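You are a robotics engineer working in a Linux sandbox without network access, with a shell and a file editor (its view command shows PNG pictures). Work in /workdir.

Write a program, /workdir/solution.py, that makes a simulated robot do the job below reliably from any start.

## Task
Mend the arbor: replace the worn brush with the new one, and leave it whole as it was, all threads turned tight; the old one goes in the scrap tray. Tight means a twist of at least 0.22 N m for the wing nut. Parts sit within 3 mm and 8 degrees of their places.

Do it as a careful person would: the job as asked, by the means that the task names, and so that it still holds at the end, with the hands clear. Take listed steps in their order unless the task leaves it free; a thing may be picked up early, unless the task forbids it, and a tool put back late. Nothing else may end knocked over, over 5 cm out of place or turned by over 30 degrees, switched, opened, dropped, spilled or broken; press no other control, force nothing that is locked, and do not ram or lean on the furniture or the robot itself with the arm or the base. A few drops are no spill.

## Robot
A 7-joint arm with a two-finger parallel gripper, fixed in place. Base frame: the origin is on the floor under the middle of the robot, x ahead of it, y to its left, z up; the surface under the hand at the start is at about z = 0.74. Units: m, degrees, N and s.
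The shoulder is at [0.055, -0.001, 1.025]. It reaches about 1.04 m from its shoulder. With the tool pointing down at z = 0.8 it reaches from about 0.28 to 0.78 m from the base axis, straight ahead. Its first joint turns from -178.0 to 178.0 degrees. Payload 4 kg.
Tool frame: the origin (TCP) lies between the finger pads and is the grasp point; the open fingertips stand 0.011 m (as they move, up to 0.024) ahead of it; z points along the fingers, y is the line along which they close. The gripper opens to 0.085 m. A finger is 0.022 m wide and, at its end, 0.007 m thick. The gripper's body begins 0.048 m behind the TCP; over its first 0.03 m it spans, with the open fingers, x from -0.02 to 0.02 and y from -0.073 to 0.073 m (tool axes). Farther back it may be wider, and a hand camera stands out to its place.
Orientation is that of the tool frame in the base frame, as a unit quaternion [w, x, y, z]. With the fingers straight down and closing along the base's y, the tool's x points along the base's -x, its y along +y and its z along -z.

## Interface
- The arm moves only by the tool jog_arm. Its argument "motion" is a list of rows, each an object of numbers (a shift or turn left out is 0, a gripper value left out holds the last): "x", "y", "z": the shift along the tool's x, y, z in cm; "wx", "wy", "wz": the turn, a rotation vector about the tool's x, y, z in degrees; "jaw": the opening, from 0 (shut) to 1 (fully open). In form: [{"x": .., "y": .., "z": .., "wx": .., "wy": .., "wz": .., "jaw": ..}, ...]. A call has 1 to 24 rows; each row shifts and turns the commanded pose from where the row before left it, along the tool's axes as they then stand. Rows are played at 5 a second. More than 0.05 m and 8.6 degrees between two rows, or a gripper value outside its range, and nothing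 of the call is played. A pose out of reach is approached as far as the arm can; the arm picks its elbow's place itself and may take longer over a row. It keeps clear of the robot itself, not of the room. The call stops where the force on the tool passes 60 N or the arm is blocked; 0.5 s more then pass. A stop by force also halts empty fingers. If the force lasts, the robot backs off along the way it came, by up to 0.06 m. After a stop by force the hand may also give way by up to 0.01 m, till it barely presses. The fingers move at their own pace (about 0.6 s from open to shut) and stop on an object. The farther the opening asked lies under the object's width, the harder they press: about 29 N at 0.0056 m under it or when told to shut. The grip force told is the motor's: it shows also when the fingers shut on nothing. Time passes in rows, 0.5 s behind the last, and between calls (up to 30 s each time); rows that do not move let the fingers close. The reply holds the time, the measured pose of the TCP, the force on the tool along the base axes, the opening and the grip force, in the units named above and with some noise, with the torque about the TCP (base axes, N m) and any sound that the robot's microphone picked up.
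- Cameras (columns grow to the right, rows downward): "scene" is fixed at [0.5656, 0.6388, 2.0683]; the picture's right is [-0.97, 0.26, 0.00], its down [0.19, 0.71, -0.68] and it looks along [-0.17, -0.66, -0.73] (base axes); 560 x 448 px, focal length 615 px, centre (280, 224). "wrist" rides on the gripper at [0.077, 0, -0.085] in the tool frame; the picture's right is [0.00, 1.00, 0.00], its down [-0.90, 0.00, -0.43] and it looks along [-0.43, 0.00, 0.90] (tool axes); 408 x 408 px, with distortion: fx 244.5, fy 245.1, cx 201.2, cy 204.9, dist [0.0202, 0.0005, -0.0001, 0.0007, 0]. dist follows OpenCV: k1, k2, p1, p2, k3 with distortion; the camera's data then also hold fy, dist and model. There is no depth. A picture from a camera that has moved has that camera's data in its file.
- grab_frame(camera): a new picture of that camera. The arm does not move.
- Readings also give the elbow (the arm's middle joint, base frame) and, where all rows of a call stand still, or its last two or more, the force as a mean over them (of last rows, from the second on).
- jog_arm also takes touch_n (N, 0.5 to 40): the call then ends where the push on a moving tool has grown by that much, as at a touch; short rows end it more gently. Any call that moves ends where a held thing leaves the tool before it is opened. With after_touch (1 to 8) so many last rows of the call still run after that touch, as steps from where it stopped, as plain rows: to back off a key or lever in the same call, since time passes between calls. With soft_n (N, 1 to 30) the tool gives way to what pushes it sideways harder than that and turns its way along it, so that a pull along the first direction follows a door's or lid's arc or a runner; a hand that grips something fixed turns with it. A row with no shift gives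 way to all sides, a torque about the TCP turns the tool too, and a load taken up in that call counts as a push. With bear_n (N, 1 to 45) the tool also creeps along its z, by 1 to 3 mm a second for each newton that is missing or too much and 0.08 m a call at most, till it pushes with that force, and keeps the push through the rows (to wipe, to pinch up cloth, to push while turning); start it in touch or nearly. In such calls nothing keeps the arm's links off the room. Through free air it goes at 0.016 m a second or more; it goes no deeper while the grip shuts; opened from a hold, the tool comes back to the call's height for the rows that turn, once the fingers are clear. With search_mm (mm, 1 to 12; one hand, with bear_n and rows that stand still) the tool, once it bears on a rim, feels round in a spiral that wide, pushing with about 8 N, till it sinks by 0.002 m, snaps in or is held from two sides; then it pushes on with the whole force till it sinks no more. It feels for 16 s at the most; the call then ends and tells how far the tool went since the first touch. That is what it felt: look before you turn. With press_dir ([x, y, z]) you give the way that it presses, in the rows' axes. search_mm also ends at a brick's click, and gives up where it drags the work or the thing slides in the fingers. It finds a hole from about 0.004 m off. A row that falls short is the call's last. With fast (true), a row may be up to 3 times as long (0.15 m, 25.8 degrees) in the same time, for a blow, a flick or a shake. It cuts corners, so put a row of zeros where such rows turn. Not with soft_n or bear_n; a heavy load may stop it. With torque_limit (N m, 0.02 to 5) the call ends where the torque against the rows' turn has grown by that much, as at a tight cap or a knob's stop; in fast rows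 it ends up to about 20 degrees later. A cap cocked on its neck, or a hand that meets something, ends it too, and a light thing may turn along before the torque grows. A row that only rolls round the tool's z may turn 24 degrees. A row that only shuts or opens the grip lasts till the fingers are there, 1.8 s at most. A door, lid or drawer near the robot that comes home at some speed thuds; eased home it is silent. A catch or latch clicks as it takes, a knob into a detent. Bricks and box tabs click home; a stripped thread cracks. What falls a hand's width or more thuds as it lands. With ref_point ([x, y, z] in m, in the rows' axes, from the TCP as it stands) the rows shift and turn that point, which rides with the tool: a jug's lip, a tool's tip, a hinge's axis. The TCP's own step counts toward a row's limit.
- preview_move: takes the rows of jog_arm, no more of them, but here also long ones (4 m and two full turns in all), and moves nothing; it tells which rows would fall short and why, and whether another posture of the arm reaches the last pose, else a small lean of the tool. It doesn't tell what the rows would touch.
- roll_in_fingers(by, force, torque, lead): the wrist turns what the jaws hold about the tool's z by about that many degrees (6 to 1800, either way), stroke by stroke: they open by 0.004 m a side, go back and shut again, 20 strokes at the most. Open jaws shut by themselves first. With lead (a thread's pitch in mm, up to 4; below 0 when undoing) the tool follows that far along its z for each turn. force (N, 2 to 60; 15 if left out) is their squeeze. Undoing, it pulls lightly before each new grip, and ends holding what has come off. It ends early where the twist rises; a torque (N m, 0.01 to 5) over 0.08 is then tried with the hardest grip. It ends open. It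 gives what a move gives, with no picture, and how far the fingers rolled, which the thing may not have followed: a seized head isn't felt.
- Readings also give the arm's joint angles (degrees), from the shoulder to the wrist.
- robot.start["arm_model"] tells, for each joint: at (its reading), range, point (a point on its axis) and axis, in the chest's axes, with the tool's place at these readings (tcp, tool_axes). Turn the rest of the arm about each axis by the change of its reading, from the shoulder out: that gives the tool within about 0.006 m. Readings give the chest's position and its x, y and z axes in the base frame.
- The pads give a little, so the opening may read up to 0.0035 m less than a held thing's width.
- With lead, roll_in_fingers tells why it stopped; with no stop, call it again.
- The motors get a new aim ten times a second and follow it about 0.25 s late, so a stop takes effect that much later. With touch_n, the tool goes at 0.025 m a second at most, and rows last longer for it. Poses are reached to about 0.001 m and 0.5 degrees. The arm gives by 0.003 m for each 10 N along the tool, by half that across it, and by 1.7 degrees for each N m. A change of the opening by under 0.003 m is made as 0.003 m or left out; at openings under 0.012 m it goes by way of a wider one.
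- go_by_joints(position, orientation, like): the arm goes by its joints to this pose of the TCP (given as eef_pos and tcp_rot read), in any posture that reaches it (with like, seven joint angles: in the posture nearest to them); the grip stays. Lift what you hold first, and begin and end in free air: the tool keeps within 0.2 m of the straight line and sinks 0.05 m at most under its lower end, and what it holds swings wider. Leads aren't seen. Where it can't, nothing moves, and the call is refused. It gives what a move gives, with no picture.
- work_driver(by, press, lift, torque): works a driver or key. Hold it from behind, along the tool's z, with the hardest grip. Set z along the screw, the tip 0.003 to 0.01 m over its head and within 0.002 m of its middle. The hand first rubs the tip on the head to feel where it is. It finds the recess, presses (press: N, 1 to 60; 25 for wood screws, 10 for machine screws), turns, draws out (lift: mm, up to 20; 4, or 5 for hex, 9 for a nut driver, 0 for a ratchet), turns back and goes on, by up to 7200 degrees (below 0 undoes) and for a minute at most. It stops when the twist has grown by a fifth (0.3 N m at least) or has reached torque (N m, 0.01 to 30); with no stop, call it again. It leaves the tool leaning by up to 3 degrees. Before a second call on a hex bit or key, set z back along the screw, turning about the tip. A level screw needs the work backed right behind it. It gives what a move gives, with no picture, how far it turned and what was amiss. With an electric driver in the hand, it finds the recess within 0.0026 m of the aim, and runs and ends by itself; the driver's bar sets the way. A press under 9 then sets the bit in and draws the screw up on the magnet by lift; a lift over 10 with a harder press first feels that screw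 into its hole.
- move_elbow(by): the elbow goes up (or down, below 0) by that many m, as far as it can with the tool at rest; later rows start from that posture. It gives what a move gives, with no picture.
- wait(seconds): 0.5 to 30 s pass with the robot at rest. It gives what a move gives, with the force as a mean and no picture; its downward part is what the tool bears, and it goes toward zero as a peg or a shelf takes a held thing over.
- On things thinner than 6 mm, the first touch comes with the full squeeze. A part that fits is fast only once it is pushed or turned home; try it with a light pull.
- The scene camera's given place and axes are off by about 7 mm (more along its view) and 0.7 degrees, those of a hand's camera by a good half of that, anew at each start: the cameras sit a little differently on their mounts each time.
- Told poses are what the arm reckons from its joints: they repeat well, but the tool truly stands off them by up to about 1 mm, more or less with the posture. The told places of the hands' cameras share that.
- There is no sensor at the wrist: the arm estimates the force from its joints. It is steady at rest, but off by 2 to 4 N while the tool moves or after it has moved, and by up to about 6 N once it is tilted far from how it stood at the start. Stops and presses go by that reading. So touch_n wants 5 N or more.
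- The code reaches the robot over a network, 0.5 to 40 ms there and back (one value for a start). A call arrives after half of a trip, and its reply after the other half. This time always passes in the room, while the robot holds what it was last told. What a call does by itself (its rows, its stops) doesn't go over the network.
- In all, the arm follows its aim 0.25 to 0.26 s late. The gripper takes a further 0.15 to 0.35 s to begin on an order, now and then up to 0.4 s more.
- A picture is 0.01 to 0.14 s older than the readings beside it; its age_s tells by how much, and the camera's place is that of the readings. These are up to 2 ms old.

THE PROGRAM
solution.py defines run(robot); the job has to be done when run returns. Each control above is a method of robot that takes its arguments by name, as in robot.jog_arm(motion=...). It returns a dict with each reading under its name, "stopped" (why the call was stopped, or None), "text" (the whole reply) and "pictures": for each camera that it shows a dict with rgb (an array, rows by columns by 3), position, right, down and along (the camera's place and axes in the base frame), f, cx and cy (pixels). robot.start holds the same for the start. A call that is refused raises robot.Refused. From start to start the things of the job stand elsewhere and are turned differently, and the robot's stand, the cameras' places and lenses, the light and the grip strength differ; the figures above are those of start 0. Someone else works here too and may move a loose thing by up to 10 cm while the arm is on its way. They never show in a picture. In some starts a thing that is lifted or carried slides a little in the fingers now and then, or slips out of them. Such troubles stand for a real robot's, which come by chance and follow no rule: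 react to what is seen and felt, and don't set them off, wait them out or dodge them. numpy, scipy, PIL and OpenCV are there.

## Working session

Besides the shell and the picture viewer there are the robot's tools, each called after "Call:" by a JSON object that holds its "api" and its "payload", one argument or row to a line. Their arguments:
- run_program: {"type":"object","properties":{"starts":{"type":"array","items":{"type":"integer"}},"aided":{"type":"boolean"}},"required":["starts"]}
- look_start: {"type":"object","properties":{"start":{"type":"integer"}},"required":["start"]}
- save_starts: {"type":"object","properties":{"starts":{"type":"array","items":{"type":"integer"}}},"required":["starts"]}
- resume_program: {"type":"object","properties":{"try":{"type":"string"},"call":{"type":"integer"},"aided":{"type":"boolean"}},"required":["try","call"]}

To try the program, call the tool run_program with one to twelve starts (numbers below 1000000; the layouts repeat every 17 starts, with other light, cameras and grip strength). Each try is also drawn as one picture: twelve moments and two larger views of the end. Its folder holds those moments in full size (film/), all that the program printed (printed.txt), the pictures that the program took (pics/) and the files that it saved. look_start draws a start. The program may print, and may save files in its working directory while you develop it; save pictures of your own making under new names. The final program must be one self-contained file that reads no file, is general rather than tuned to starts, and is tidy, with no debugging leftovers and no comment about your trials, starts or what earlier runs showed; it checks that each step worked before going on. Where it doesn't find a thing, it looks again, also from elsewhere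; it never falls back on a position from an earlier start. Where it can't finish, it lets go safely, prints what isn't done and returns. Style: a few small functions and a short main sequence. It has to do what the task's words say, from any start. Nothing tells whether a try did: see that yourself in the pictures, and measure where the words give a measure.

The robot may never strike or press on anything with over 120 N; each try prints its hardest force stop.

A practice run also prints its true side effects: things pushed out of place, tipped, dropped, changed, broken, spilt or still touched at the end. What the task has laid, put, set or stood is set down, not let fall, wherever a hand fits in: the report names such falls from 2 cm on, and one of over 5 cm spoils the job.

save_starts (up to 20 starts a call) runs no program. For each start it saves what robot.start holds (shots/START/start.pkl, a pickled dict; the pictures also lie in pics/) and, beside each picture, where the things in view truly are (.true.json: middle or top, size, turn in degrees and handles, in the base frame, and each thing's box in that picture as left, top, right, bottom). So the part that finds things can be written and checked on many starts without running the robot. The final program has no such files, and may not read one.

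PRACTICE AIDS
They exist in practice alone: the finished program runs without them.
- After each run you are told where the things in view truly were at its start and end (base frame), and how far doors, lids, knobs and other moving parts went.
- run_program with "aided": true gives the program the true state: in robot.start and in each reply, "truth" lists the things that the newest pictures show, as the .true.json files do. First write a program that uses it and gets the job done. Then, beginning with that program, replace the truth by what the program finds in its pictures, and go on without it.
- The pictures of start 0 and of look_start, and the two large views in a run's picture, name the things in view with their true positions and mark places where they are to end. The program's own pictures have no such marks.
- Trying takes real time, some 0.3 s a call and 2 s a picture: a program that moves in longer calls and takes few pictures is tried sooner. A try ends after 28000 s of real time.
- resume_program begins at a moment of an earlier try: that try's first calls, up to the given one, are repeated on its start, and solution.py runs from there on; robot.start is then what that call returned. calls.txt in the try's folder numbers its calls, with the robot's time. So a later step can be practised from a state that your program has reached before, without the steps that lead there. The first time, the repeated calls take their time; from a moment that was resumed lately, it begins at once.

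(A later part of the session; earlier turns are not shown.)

```bash
cd /workdir; d=$(ls -d runs/* | tail -1); echo $d; cat $d/printed.txt | grep -v '^[0-9].* $' | cut -c1-200;  tail -42 $d/printed.txt | cut -c1-150
```

```text
runs/011_start0
spot [ 0.262 -0.483  0.74 ] True 0.09200001 0.14042791745233552
spot [ 0.306 -0.403  0.74 ] True 0.060725596 0.14167568598739885
spot [ 0.274 -0.575  0.74 ] True 0.057550393 0.14223923509355604
spot [ 0.214 -0.403  0.74 ] True 0.14387599 0.21408409562599467
tray [ 0.12966869 -0.61005811  0.76      ]
strokes 13
   SNAP loose wing nut ([0.4, -0.509, 0.876], -108.0, 0, 'inhand', [-1.0, 0.3, 15.4]) w 0.0531
   SNAP gripped wing nut ([0.4, -0.509, 0.876], -105.0, 0, 'inhand', [-1.7, 0.2, 15.1]) w 0.0352
   SNAP lifted wing nut ([0.401, -0.509, 0.876], -16.0, 0, 'inhand', [-1.8, -0.5, 42.5]) w 0.0191
   SNAP carried wing nut ([0.401, -0.509, 0.876], -16.0, 0, 'inhand', [-26.6, -139.6, 49.1]) w 0.0
   SNAP overspot wing nut ([0.401, -0.509, 0.876], -16.0, 0, 'inhand', [-25.8, -139.6, -83.6]) w 0.0
   SNAP parked wing nut ([0.401, -0.509, 0.876], -16.0, 0, 'inhand', [-26.0, -138.6, -45.3]) w 0.0529
   SNAP onarbor clamp washer ([0.4, -0.509, 0.855], -98.0, 0, 'inhand', [0.1, -0.1, 70.2]) w 0.046
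   SNAP gripped clamp washer ([0.4, -0.509, 0.855], -98.0, 0, 'inhand', [0.1, 0.0, 21.6]) w 0.0384
   SNAP lifted clamp washer ([0.4, -0.509, 0.855], -98.0, 0, 'inhand', [0.3, -0.5, 70.6]) w 0.0384
   SNAP carried clamp washer ([0.4, -0.509, 0.855], -98.0, 0, 'inhand', [83.1, -116.1, 69.1]) w 0.0384
   SNAP overspot clamp washer ([0.4, -0.509, 0.855], -98.0, 0, 'inhand', [82.5, -115.5, -61.8]) w 0.0384
   SNAP parked clamp washer ([0.4, -0.509, 0.855], -98.0, 0, 'inhand', [82.0, -115.6, -24.0]) w 0.046
   SNAP onarbor brass brush ([0.4, -0.509, 0.846], -98.0, 0, 'inhand', [0.1, -0.6, 78.7]) w 0.072
   SNAP gripped brass brush ([0.4, -0.509, 0.846], -98.0, 1, 'inhand', [0.3, -0.0, 14.2]) w 0.058
   SNAP lifted brass brush ([0.399, -0.509, 0.911], -98.0, 1, 'inhand', [0.5, 0.5, 14.2]) w 0.058
   SNAP carried brass brush ([0.274, -0.575, 0.91], -110.0, 1, 'inhand', [0.2, -0.0, 14.6]) w 0.058
   SNAP overspot brass brush ([0.274, -0.574, 0.775], -110.0, 1, 'inhand', [0.2, -0.2, 13.7]) w 0.058
   SNAP parked brass brush ([0.274, -0.575, 0.746], -110.0, 0, 'inhand', [0.8, -0.2, 84.6]) w 0.072
   SNAP onarbor worn brush ([0.4, -0.509, 0.834], -98.0, 0, 'inhand', [0.8, 0.2, 91.1]) w 0.072
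   SNAP gripped worn brush ([0.4, -0.509, 0.834], -97.0, 0, 'inhand', [0.8, 0.0, 13.5]) w 0.058
   SNAP lifted worn brush ([0.4, -0.51, 0.911], -97.0, 0, 'inhand', [0.6, -0.2, 13.7]) w 0.058
   SNAP carried worn brush ([0.13, -0.611, 0.911], -124.0, 0, 'inhand', [0.6, -0.2, 13.7]) w 0.058
   SNAP overspot worn brush ([0.129, -0.61, 0.779], -124.0, 1, 'inhand', [0.6, 0.4, 13.8]) w 0.058
   SNAP parked worn brush ([0.125, -0.605, 0.75], -125.0, 0, 'inhand', [-0.7, 6.3, 79.8]) w 0.072
   SNAP far new brush ([0.515, -0.287, 0.755], -153.0, 0, 'inhand', [-0.3, -0.5, 170.4]) w 0.0789
   SNAP near new brush ([0.515, -0.287, 0.755], -153.0, 0, 'inhand', [-0.1, -0.0, 64.6]) w 0.0789
   SNAP gripped new brush ([0.515, -0.287, 0.755], -153.0, 0, 'inhand', [0.5, 0.4, 13.9]) w 0.0573
   SNAP lifted new brush ([0.515, -0.287, 0.786], -153.0, 0, 'inhand', [0.3, 0.4, 13.5]) w 0.0573
   SNAP overarbor new brush ([0.399, -0.509, 0.911], -177.0, 0, 'inhand', [0.8, -0.3, 13.6]) w 0.0573
   SNAP attip new brush ([0.4, -0.509, 0.877], -177.0, 0, 'inhand', [0.9, -0.6, 14.5]) w 0.0573
   SNAP seated new brush ([0.4, -0.509, 0.834], -178.0, 0, 'inhand', [0.6, -0.3, 13.4]) w 0.0573
   SNAP mounted new brush ([0.4, -0.509, 0.834], -178.0, 0, 'inhand', [-0.2, -0.4, 91.9]) w 0.0725
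   SNAP far brass brush ([0.274, -0.575, 0.746], -110.0, 0, 'inhand', [1.4, 0.5, 179.0]) w 0.0784
   SNAP near brass brush ([0.274, -0.575, 0.746], -110.0, 0, 'inhand', [0.1, -0.1, 75.3]) w 0.0784
   SNAP gripped brass brush ([0.274, -0.575, 0.746], -110.0, 0, 'inhand', [0.9, -0.1, 15.1]) w 0.058
   SNAP lifted brass brush ([0.274, -0.576, 0.776], -110.0, 0, 'inhand', [1.4, -0.4, 15.2]) w 0.058
   SNAP overarbor brass brush ([0.399, -0.51, 0.91], -97.0, 0, 'inhand', [1.7, 0.2, 14.6]) w 0.058
   SNAP attip brass brush ([0.4, -0.508, 0.876], -97.0, 0, 'inhand', [1.0, 0.2, 15.8]) w 0.058
   SNAP seated brass brush ([0.4, -0.509, 0.846], -97.0, 0, 'inhand', [1.7, 0.3, 15.3]) w 0.058
   SNAP mounted brass brush ([0.4, -0.509, 0.846], -97.0, 0, 'inhand', [0.8, -0.5, 79.1]) w 0.072
   SNAP far clamp washer ([0.4, -0.509, 0.855], -97.0, 0, 'inhand', [83.3, -115.1, 71.0]) w 0.052
   SNAP near clamp washer ([0.406, -0.544, 0.856], -118.0, 5, 'inhand', [36.9, -9.9, -33.0]) w 0.06
   SNAP gripped clamp washer ([0.42, -0.57, 0.883], -119.0, 29, 'inhand', [23.8, -19.7, 11.9]) w 0.0
   SNAP lifted clamp washer ([0.472, -0.617, 0.762], -145.0, 136, 'inhand', [58.2, -79.9, 144.4]) w 0.0
   SNAP overarbor clamp washer ([0.48, -0.61, 0.755], -135.0, 121, 'inhand', [86.1, -97.4, 168.7]) w 0.0
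   SNAP attip clamp washer ([0.48, -0.61, 0.755], -135.0, 121, 'inhand', [170.6, -194.8, 287.3]) w 0.0
   SNAP seated clamp washer ([0.48, -0.61, 0.755], -135.0, 121, 'inhand', [169.7, -196.5, 264.2]) w 0.0
   SNAP mounted clamp washer ([0.48, -0.61, 0.755], -135.0, 121, 'inhand', [85.0, -99.0, 167.3]) w 0.0465
   SNAP far wing nut ([0.306, -0.403, 0.75], -14.0, 0, 'inhand', [-89.7, -11.2, 174.6]) w 0.0596
   SNAP near wing nut ([0.306, -0.403, 0.75], -14.0, 0, 'inhand', [1.2, -0.8, 69.0]) w 0.0596
   SNAP gripped wing nut ([0.223, -0.424, 0.75], -11.0, 0, 'inhand', [40.4, 75.9, 14.1]) w 0.0
   SNAP lifted wing nut ([0.223, -0.424, 0.75], -11.0, 0, 'inhand', [40.4, 75.4, 42.9]) w 0.0
   SNAP overarbor wing nut ([0.223, -0.424, 0.75], -11.0, 0, 'inhand', [-47.7, 188.9, 175.0]) w 0.0
   SNAP attip wing nut ([0.223, -0.424, 0.75], -11.0, 0, 'inhand', [-69.6, 273.1, 229.8]) w 0.0
   SNAP seated wing nut ([0.223, -0.424, 0.75], -11.0, 0, 'inhand', [-69.7, 272.8, 221.1]) w 0.0
   SNAP started wing nut ([0.223, -0.424, 0.75], -11.0, 0, 'inhand', [142.1, 243.4, 219.6]) w 0.0524
   SNAP seat wing nut ([0.223, -0.424, 0.75], -11.0, 0, 'inhand', [-55.5, 64.9, 65.5]) w 0.0
   SNAP tight wing nut ([0.223, -0.424, 0.75], -11.0, 0, 'inhand', [-49.4, 70.1, 65.1]) w 0.0
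   SNAP tight wing nut ([0.223, -0.424, 0.75], -11.0, 0, 'inhand', [-41.2, 75.0, 65.6]) w 0.0
   SNAP tight wing nut ([0.223, -0.424, 0.75], -11.0, 0, 'inhand', [-33.7, 78.6, 65.7]) w 0.0
   SNAP tight wing nut ([0.223, -0.424, 0.75], -11.0, 0, 'inhand', [-25.3, 81.7, 65.8]) w 0.0
   SNAP end wing nut ([0.223, -0.424, 0.75], -11.0, 0, 'inhand', [-57.7, 187.8, 174.3]) w 0.0524
   SNAP near wing nut ([0.306, -0.403, 0.75], -14.0, 0, 'inhand', [1.2, -0.8, 69.0]) w 0.0596
289.7 [0.3059, -0.402, 0.8192] e [-0.1  1.  -0.8] [ 0.2  0.2 -0.1] yaw 76.8 F [-1.6, 0.1, -0.8] Tz -0.12 w 0.0515 0.0 el [ 0.31 -0.16  1.33] -12.2  
290.4 [0.3054, -0.403, 0.7833] e [-0.6  0.  -0.4] [ 0.3  0.4 -0.2] yaw 76.7 F [-0.3, 0.0, -0.3] Tz 0.01 w 0.0515 0.1 el [ 0.32 -0.17  1.31] -9.2  
293.1 [0.3057, -0.4019, 0.7628] e [-0.3  1.1 -1.1] [ 0.3  0.3 -0.2] yaw 76.7 F [-0.9, -1.2, -0.2] Tz -0.01 w 0.0515 0.0 el [ 0.32 -0.18  1.3 ] -8.0  
294.7 [0.3062, -0.4022, 0.764] e [0.2 0.8 0.1] [ 0.1  0.1 -0.2] yaw 76.7 F [-0.1, -1.8, 1.9] Tz -0.06 w 0.0 22.5 el [ 0.32 -0.18  1.3 ] -7.9  
   SNAP gripped wing nut ([0.223, -0.424, 0.75], -11.0, 0, 'inhand', [40.4, 75.9, 14.1]) w 0.0
295.8 [0.3058, -0.4022, 0.7928] e [-0.2  0.9 -0.8] [ 0.1  0.1 -0.2] yaw 76.7 F [-0.9, -0.8, -0.2] Tz -0.26 w 0.0 23.3 el [ 0.32 -0.17  1.31] -9.9  
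   SNAP lifted wing nut ([0.223, -0.424, 0.75], -11.0, 0, 'inhand', [40.4, 75.4, 42.9]) w 0.0
297.4 [0.3062, -0.4023, 0.9247] e [ 0.2  0.8 -0.4] [ 0.1  0.1 -0.2] yaw 76.7 F [-0.2, -1.6, 0.2] Tz 0.09 w 0.0 23.1 el [ 0.28 -0.12  1.37] -18.2  
299.1 [0.3998, -0.5088, 0.9236] e [-0.   0.4 -1.4] [ 0.3  0.3 -0.2] yaw 78.7 F [-0.6, -0.5, -0.6] Tz 0.01 w 0.0 23.3 el [ 0.32 -0.21  1.28] -25.7  
   SNAP overarbor wing nut ([0.223, -0.424, 0.75], -11.0, 0, 'inhand', [-47.7, 188.9, 175.0]) w 0.0
301.2 [0.4769, -0.5449, 0.9805] e [-100.1   49.2  -74.7] [-0.  -0.2 -0. ] yaw 78.9 F [-0.6, 0.2, -0.6] Tz -0.03 w 0.0 23.2 el [ 0.3  -0.31  1.18] -47.
   SNAP attip wing nut ([0.223, -0.424, 0.75], -11.0, 0, 'inhand', [-69.6, 273.1, 229.8]) w 0.0
302.7 [0.4766, -0.545, 0.9718] e [-100.    48.6  -74.9] [-0.  -0.2 -0. ] yaw 78.9 F [-1.6, -0.5, 1.4] Tz -0.08 w 0.0 23.0 el [ 0.31 -0.29  1.2 ] -43.5
   SNAP seated wing nut ([0.223, -0.424, 0.75], -11.0, 0, 'inhand', [-69.7, 272.8, 221.1]) w 0.0
304.1 [0.4762, -0.5449, 0.9712] e [-100.4   48.7  -75. ] [-0.3 -0.2 -0. ] yaw 34.1 F [0.8, -1.2, -0.4] Tz -0.17 w 0.0 23.4 el [ 0.31 -0.28  1.2 ] -87.
305.4 [0.4763, -0.5448, 0.9712] e [-100.3   48.8  -75. ] [-0.3 -0.2 -0. ] yaw 34.1 F [0.8, -1.3, -1.0] Tz -0.17 w 0.0524 0.1 el [ 0.31 -0.28  1.2 ] -8
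   SNAP started wing nut ([0.223, -0.424, 0.75], -11.0, 0, 'inhand', [142.1, 243.4, 219.6]) w 0.0524
307.5 [0.4767, -0.5439, 0.972] e [-99.9  49.7 -74.2] [-0.1  0.1  0.1] yaw 123.8 F [-0.6, 0.1, 0.2] Tz -0.09 w 0.0524 0.1 el [ 0.3  -0.29  1.2 ] 0.6  
309.7 [0.2995, -0.4602, 0.8169] e [-100.6   49.   -75.3] [-0.2 -0.   0.1] yaw 123.8 F [-0.9, -1.2, 1.4] Tz 0.02 w 0.0524 0.0 el [ 0.3  -0.2   1.31] 34
311.2 [0.2996, -0.4605, 0.8171] e [-100.5   48.7  -75.1] [-0.2 -0.   0.1] yaw 123.8 F [-0.9, -0.9, 1.6] Tz -0.02 w 0.0 21.8 el [ 0.3  -0.2   1.31] 34.
313.4 [0.3, -0.4603, 0.8163] e [-100.1   48.9  -75.6] [-0.1 -0.1  0.1] yaw 34.2 F [-1.3, 0.6, -0.8] Tz -0.01 w 0.0 21.7 el [ 0.36 -0.18  1.26] -43.0  
319.6 [0.3, -0.4606, 0.817] e [-100.1   48.6  -74.9] [-0.3 -0.1 -0. ] yaw -145.9 F [0.6, 0.2, -0.8] Tz 0.16 w 0.0 21.5 el [ 0.23 -0.23  1.33] 109.3  
323.2 [0.3004, -0.4601, 0.8159] e [-99.7  49.1 -75.4] [-0.3 -0.1 -0. ] yaw 34.1 F [-0.2, -0.4, -2.5] Tz 0.05 w 0.0 21.6 el [ 0.36 -0.18  1.26] -43.2  
329.8 [0.3001, -0.4599, 0.8159] e [-100.    49.3  -75.4] [-0.1  0.2  0.2] yaw -145.7 F [-0.8, -1.5, -1.1] Tz -0.17 w 0.0 23.0 el [ 0.23 -0.23  1.33] 1
333.9 [0.2999, -0.4605, 0.8159] e [0. 0. 0.] [0. 0. 0.] yaw 105.3 F [0.0, -0.5, 0.9] Tz -0.1 w 0.0 22.9 el [ 0.31 -0.2   1.3 ] 19.2 stopped in row 11:
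   SNAP seat wing nut ([0.223, -0.424, 0.75], -11.0, 0, 'inhand', [-55.5, 64.9, 65.5]) w 0.0
334.6 [0.3, -0.4609, 0.8166] e [ 0.1 -0.4  0.7] [-0.  -0.   0.2] yaw 102.5 F [-1.0, 0.0, 0.0] Tz -0.14 w 0.0 22.8 el [ 0.31 -0.2   1.3 ] 16.9  
335.4 [0.3001, -0.461, 0.8155] e [ 0.2 -0.5 -0.4] [-0.1  0.1  0.3] yaw 99.6 F [-0.7, -1.1, 0.8] Tz -0.07 w 0.0 22.7 el [ 0.31 -0.2   1.3 ] 14.4  
   SNAP tight wing nut ([0.223, -0.424, 0.75], -11.0, 0, 'inhand', [-49.4, 70.1, 65.1]) w 0.0
336.1 [0.2999, -0.4608, 0.8159] e [ 0.  -0.3  0. ] [-0.1  0.1  0.5] yaw 96.7 F [-1.7, -1.7, 0.5] Tz -0.06 w 0.0 23.8 el [ 0.31 -0.2   1.29] 11.8  
336.8 [0.2999, -0.4605, 0.8162] e [0.  0.  0.3] [-0.1 -0.1  0.2] yaw 93.5 F [-1.5, -0.9, 0.3] Tz -0.01 w 0.0 23.1 el [ 0.32 -0.19  1.29] 9.0  
   SNAP tight wing nut ([0.223, -0.424, 0.75], -11.0, 0, 'inhand', [-41.2, 75.0, 65.6]) w 0.0
337.5 [0.2997, -0.4607, 0.8162] e [-0.2 -0.2  0.3] [-0.1 -0.1  0.4] yaw 90.6 F [-1.2, -1.9, 0.7] Tz 0.09 w 0.0 22.7 el [ 0.32 -0.2   1.29] 6.6  
338.2 [0.2995, -0.4609, 0.8164] e [-0.4 -0.4  0.5] [-0.3 -0.1  0.1] yaw 87.4 F [-1.3, -1.4, 0.6] Tz 0.1 w 0.0 23.1 el [ 0.32 -0.19  1.29] 3.8  
   SNAP tight wing nut ([0.223, -0.424, 0.75], -11.0, 0, 'inhand', [-33.7, 78.6, 65.7]) w 0.0
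338.9 [0.2996, -0.4609, 0.8163] e [-0.3 -0.4  0.4] [-0.1 -0.1  0.2] yaw 84.5 F [-0.8, -0.9, -0.1] Tz -0.06 w 0.0 23.4 el [ 0.32 -0.19  1.29] 1.2  
339.6 [0.2996, -0.4609, 0.8164] e [-0.3 -0.4  0.5] [-0.2 -0.1  0.3] yaw 81.6 F [-0.4, -0.8, -0.1] Tz -0.04 w 0.0 23.2 el [ 0.33 -0.19  1.29] -1.3  
   SNAP tight wing nut ([0.223, -0.424, 0.75], -11.0, 0, 'inhand', [-25.3, 81.7, 65.8]) w 0.0
340.9 [0.2996, -0.4608, 0.8162] e [-0.3 -0.3  0.3] [-0.2 -0.1  0.4] yaw 81.7 F [-0.3, -0.7, -0.2] Tz -0.05 w 0.0524 0.1 el [ 0.33 -0.19  1.29] -1.3  
342.3 [0.3996, -0.5083, 0.9252] e [-0.3  0.5  0.4] [-0.1  0.1  0.3] yaw 81.6 F [-2.6, 0.1, -1.1] Tz -0.02 w 0.0524 0.2 el [ 0.33 -0.2   1.27] -19.8  
   SNAP end wing nut ([0.223, -0.424, 0.75], -11.0, 0, 'inhand', [-57.7, 187.8, 174.3]) w 0.0524
```

View /workdir/runs/011_start0/film.png

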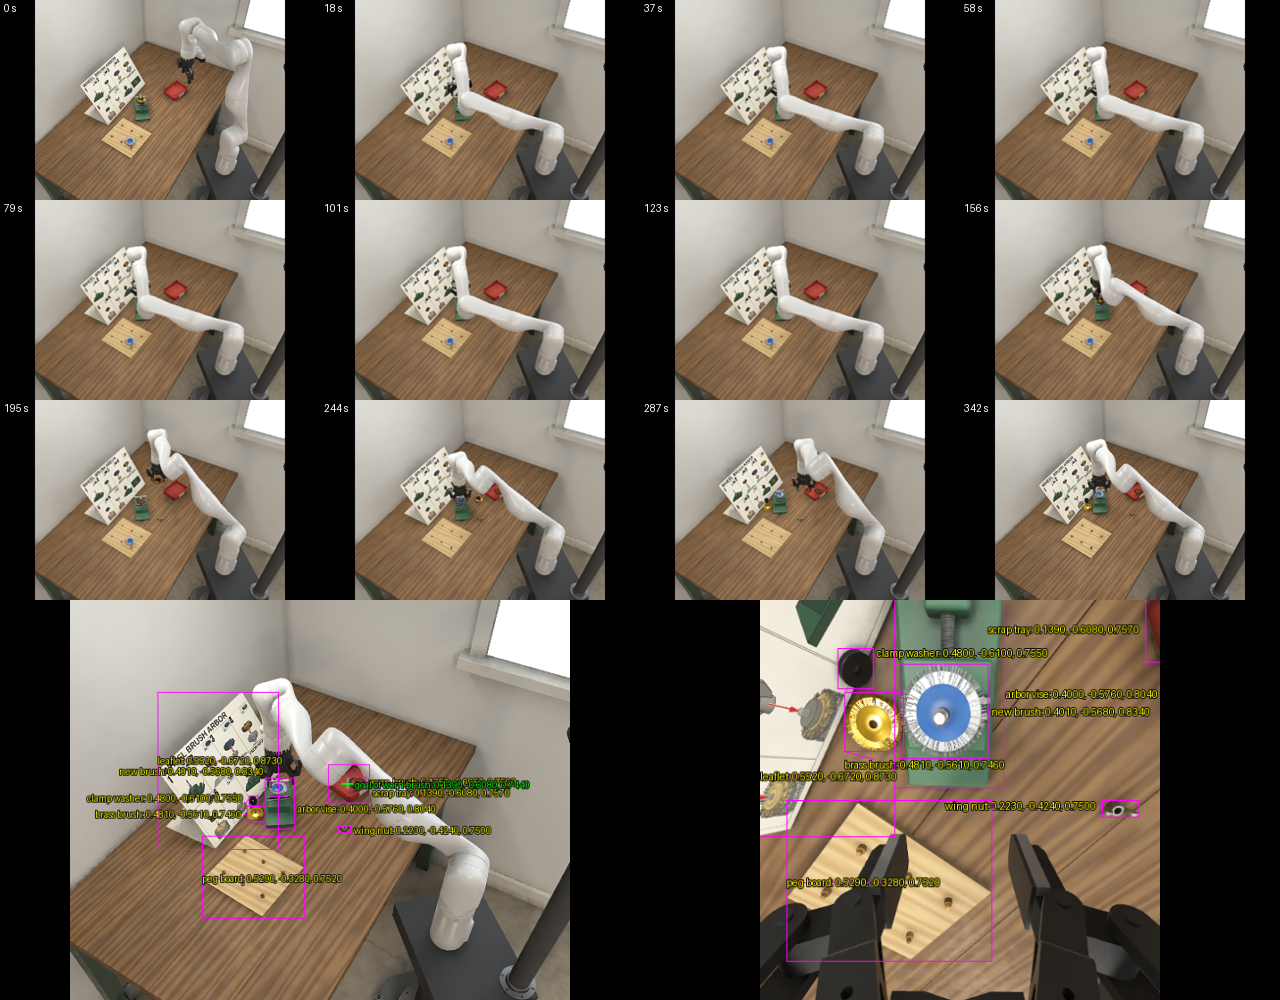

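```bash
cd /workdir; sed -n '1,75p' runs/011_start0/printed.txt | cut -c1-140 | awk 'NR>11' | cut -d' ' -f1,2,3,4,5- | head -62 | tail -50
```

```text
68.7 [0.4002, -0.508, 0.8865] e [0.9 0.3 0. ] [  0.7   0.7 135.2] yaw -88.5 F [0.9, -0.6, 0.7] Tz -0.08 w 0.0147 29.2 el [ 0.42 -0.2   1.12]
72.2 [0.4002, -0.5107, 0.8871] e [ 0.9 -2.4  0. ] [  0.6   0.7 135.5] yaw 91.7 F [1.6, -4.9, -1.5] Tz -0.03 w 0.0147 28.7 el [ 0.34 -0.21  1
79.5 [0.4004, -0.5074, 0.8873] e [1.1 0.9 0.2] [  0.7   0.7 135.4] yaw -88.4 F [2.1, -0.6, 0.4] Tz -0.08 w 0.0147 28.7 el [ 0.42 -0.2   1.12
83.2 [0.4004, -0.511, 0.8881] e [ 1.1 -2.7  0.4] [  0.6   1.  135.6] yaw 91.8 F [0.6, -6.6, 0.7] Tz -0.04 w 0.0147 28.8 el [ 0.34 -0.21  1.2
90.3 [0.4003, -0.5083, 0.8875] e [ 1.  -0.  -0.2] [  0.8   0.5 135.2] yaw -88.5 F [0.0, 0.4, -0.7] Tz -0.05 w 0.0147 28.9 el [ 0.42 -0.2   1
93.8 [0.4005, -0.5105, 0.8882] e [ 1.2 -2.2 -0.1] [  0.5   0.8 135.4] yaw 91.6 F [2.5, -3.4, -1.8] Tz -0.04 w 0.0147 29.0 el [ 0.34 -0.21  1
100.7 [0.4004, -0.5079, 0.8875] e [ 1.1  0.4 -0.8] [  1.1   0.7 135.2] yaw -88.5 F [3.0, 0.0, -0.7] Tz -0.03 w 0.0147 28.1 el [ 0.42 -0.2   
104.2 [0.4002, -0.5105, 0.8884] e [ 0.9 -2.2 -0.5] [  0.5   0.8 135.2] yaw 91.5 F [-0.6, -4.4, 0.7] Tz 0.0 w 0.0147 29.0 el [ 0.34 -0.21  1.
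111.1 [0.4003, -0.5078, 0.8885] e [ 1.   0.5 -0.4] [  0.9   0.7 135.2] yaw -88.5 F [1.7, -1.0, 0.1] Tz -0.15 w 0.0147 28.8 el [ 0.42 -0.2   
114.6 [0.4003, -0.5106, 0.889] e [ 1.  -2.3 -0.5] [  0.7   0.8 135.2] yaw 91.5 F [-1.1, -5.4, -0.5] Tz -0.12 w 0.0147 28.4 el [ 0.34 -0.21  
115.3 [0.4003, -0.5105, 0.8891] e [ 1.  -2.2 -3.4] [  0.6   1.  135.4] yaw 91.6 F [0.0, -7.0, -4.1] Tz -0.11 w 0.0147 28.4 el [ 0.34 -0.21  
116.0 [0.4003, -0.5105, 0.889] e [ 1.  -2.2 -0.5] [  0.4   1.  135.4] yaw 91.6 F [-0.6, -5.9, -0.3] Tz -0.12 w 0.0147 28.7 el [ 0.34 -0.21  
122.9 [0.3998, -0.5075, 0.8897] e [0.5 0.8 0.2] [  0.6   0.7 135.2] yaw -88.5 F [2.0, -0.4, 2.2] Tz 0.05 w 0.0147 29.0 el [ 0.42 -0.2   1.11
126.4 [0.4004, -0.511, 0.8905] e [ 1.1 -2.7  0.4] [  0.6   0.7 135.6] yaw 91.8 F [0.0, -4.1, 1.7] Tz -0.26 w 0.0147 29.0 el [ 0.33 -0.21  1.
127.1 [0.4004, -0.511, 0.8905] e [ 1.1 -2.7 -2.6] [  0.8   0.8 135.6] yaw 91.8 F [1.8, -6.3, -3.4] Tz -0.27 w 0.0147 28.4 el [ 0.33 -0.21  1
127.8 [0.4004, -0.511, 0.8905] e [ 1.1 -2.7  0.4] [  0.8   0.8 135.6] yaw 91.8 F [-0.1, -4.5, -0.1] Tz -0.26 w 0.0147 28.9 el [ 0.33 -0.21  
134.9 [0.4001, -0.5078, 0.8894] e [ 0.8  0.5 -0.7] [  0.6   0.7 135.2] yaw -88.5 F [-0.2, -1.2, -1.7] Tz 0.06 w 0.0147 28.6 el [ 0.42 -0.21 
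138.4 [0.4002, -0.5105, 0.8901] e [ 0.9 -2.2 -0.6] [  0.3   0.8 135.4] yaw 91.6 F [3.0, -4.5, -1.2] Tz -0.26 w 0.0147 28.8 el [ 0.34 -0.21  
139.1 [0.4002, -0.5105, 0.8901] e [ 0.8 -2.2 -3.6] [  0.5   0.8 135.4] yaw 91.6 F [3.1, -5.5, -5.8] Tz -0.25 w 0.0147 29.1 el [ 0.34 -0.21  
139.8 [0.4003, -0.5105, 0.8901] e [ 1.  -2.2 -0.6] [  0.5   0.8 135.4] yaw 91.6 F [2.8, -4.3, -1.4] Tz -0.26 w 0.0147 28.5 el [ 0.34 -0.21  
146.8 [0.4003, -0.5078, 0.8898] e [ 1.   0.5 -0.9] [  0.9   0.6 135.1] yaw -88.7 F [2.0, -0.6, 0.3] Tz -0.11 w 0.0147 28.7 el [ 0.42 -0.2   
150.3 [0.4, -0.5102, 0.8917] e [ 0.7 -1.9  0.4] [  0.8   0.8 135.5] yaw 91.7 F [1.4, -5.7, 0.0] Tz -0.04 w 0.0147 29.0 el [ 0.33 -0.21  1.27
151.0 [0.3998, -0.5082, 0.8942] e [ 0.4  0.1 -0.1] [  1.1   0.4 135.2] yaw 91.5 F [-1.2, -1.4, 0.0] Tz -0.13 w 0.0147 29.2 el [ 0.33 -0.21  
151.7 [0.3998, -0.5085, 0.8934] e [ 0.5 -0.2  2.1] [  0.9   0.3 135. ] yaw 91.2 F [-0.7, -0.1, 3.6] Tz -0.07 w 0.0147 29.2 el [ 0.33 -0.21  
strokes 13
153.1 [0.3998, -0.5086, 0.8933] e [ 0.5 -0.3  2. ] [  0.6   0.6 135.1] yaw 46.5 F [0.4, 0.3, 3.3] Tz -0.19 w 0.0147 28.3 el [ 0.35 -0.2   1.
154.3 [0.3996, -0.5087, 0.891] e [ 0.3 -0.4 -0.3] [  0.4   0.6 135. ] yaw 46.4 F [-0.5, -0.1, 0.5] Tz -0.02 w 0.0531 0.1 el [ 0.35 -0.2   1.
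156.5 [0.3991, -0.5084, 0.8914] e [-0.2 -0.1  0.1] [  0.5   0.7 135. ] yaw -43.2 F [0.3, 0.2, -2.4] Tz -0.07 w 0.0531 0.0 el [ 0.38 -0.19  1
   SNAP loose wing nut ([0.4, -0.509, 0.876], -108.0, 0, 'inhand', [-1.0, 0.3, 15.4]) w 0.0531
157.2 [0.3995, -0.5075, 0.8905] e [-0.5  1.5  0. ] [  0.5   0.7 135.2] yaw -43.0 F [0.4, 1.0, -1.4] Tz -0.04 w 0.0531 0.1 el [ 0.38 -0.19  1
158.8 [0.3988, -0.5079, 0.8911] e [-1.2  1.1  0.6] [  0.9   0.6 134.5] yaw -43.7 F [-1.3, -0.6, 1.0] Tz -0.32 w 0.0352 28.5 el [ 0.38 -0.19 
   SNAP gripped wing nut ([0.4, -0.509, 0.876], -105.0, 0, 'inhand', [-1.7, 0.2, 15.1]) w 0.0352
159.9 [0.4002, -0.5071, 0.9185] e [0. 0. 0.] [0. 0. 0.] yaw -43.2 F [-0.3, -0.7, -1.0] Tz -0.1 w 0.0191 2.5 el [ 0.37 -0.19  1.23] -137.4 st
   SNAP lifted wing nut ([0.401, -0.509, 0.876], -16.0, 0, 'inhand', [-1.8, -0.5, 42.5]) w 0.0191
164.2 [0.2612, -0.4835, 0.9251] e [-0.4  0.4  0.1] [ 0.1 -0.1  0. ] yaw 69.0 F [-0.4, -0.2, 0.2] Tz -0.2 w 0.0 23.0 el [ 0.28 -0.18  1.33] -
   SNAP carried wing nut ([0.401, -0.509, 0.876], -16.0, 0, 'inhand', [-26.6, -139.6, 49.1]) w 0.0
165.9 [0.2615, -0.4819, 0.7926] e [-0.5  1.1 -0.4] [-0.1  0.1  0.1] yaw 68.5 F [-0.6, -0.8, -0.8] Tz -0.23 w 0.0 23.3 el [ 0.31 -0.23  1.28]
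   SNAP overspot wing nut ([0.401, -0.509, 0.876], -16.0, 0, 'inhand', [-25.8, -139.6, -83.6]) w 0.0
166.6 [0.2613, -0.4825, 0.7711] e [-0.7  0.5  0.1] [-0.1  0.1 -0. ] yaw 68.4 F [0.3, -0.8, -0.5] Tz -0.08 w 0.0 23.0 el [ 0.31 -0.23  1.27] 
168.5 [0.2622, -0.4828, 0.7639] e [0.2 0.2 0. ] [-0.1  0.1  0.1] yaw 68.5 F [-1.8, -0.9, 0.7] Tz -0.06 w 0.0 23.5 el [ 0.31 -0.24  1.26] -9.
169.8 [0.2622, -0.4828, 0.7641] e [0.2 0.2 0.2] [-0.1  0.1  0.1] yaw 68.5 F [-2.0, -1.2, 0.1] Tz -0.06 w 0.0529 0.0 el [ 0.31 -0.24  1.26] -
170.9 [0.2625, -0.4826, 0.8305] e [0.5 0.5 0.4] [-0.3 -0.   0.1] yaw 68.5 F [-0.9, -1.3, -0.4] Tz -0.06 w 0.0529 0.0 el [ 0.3  -0.21  1.3 ] 
   SNAP parked wing nut ([0.401, -0.509, 0.876], -16.0, 0, 'inhand', [-26.0, -138.6, -45.3]) w 0.0529
172.2 [0.262, -0.4829, 0.9252] e [-0.   0.2  0.3] [ 0.2 -0.2 -0. ] yaw 68.0 F [0.1, -0.5, -2.7] Tz -0.04 w 0.0529 0.1 el [ 0.28 -0.19  1.33]
173.7 [0.4005, -0.5091, 0.9252] e [ 0.5 -0.   0.3] [0.2 0.5 0.1] yaw 79.1 F [-1.8, 0.0, -0.3] Tz -0.14 w 0.046 0.1 el [ 0.32 -0.21  1.28] -2
   SNAP onarbor clamp washer ([0.4, -0.509, 0.855], -98.0, 0, 'inhand', [0.1, -0.1, 70.2]) w 0.046
174.6 [0.4003, -0.5092, 0.8768] e [ 0.3 -0.2  0.7] [ 0.1  0.2 -0.1] yaw 79.0 F [-1.1, -0.4, 0.7] Tz -0.06 w 0.046 0.1 el [ 0.33 -0.21  1.26]
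175.8 [0.4001, -0.509, 0.8766] e [0.1 0.  0.5] [ 0.1  0.2 -0.1] yaw 79.0 F [-0.7, 0.1, 0.3] Tz -0.02 w 0.0384 28.9 el [ 0.33 -0.21  1.26] -2
   SNAP gripped clamp washer ([0.4, -0.509, 0.855], -98.0, 0, 'inhand', [0.1, 0.0, 21.6]) w 0.0384
177.3 [0.3998, -0.5088, 0.9256] e [-0.2  0.3  0.5] [ 0.1  0.2 -0.1] yaw 79.0 F [-0.7, -0.2, -0.9] Tz -0.11 w 0.0384 29.0 el [ 0.32 -0.21  1.
```

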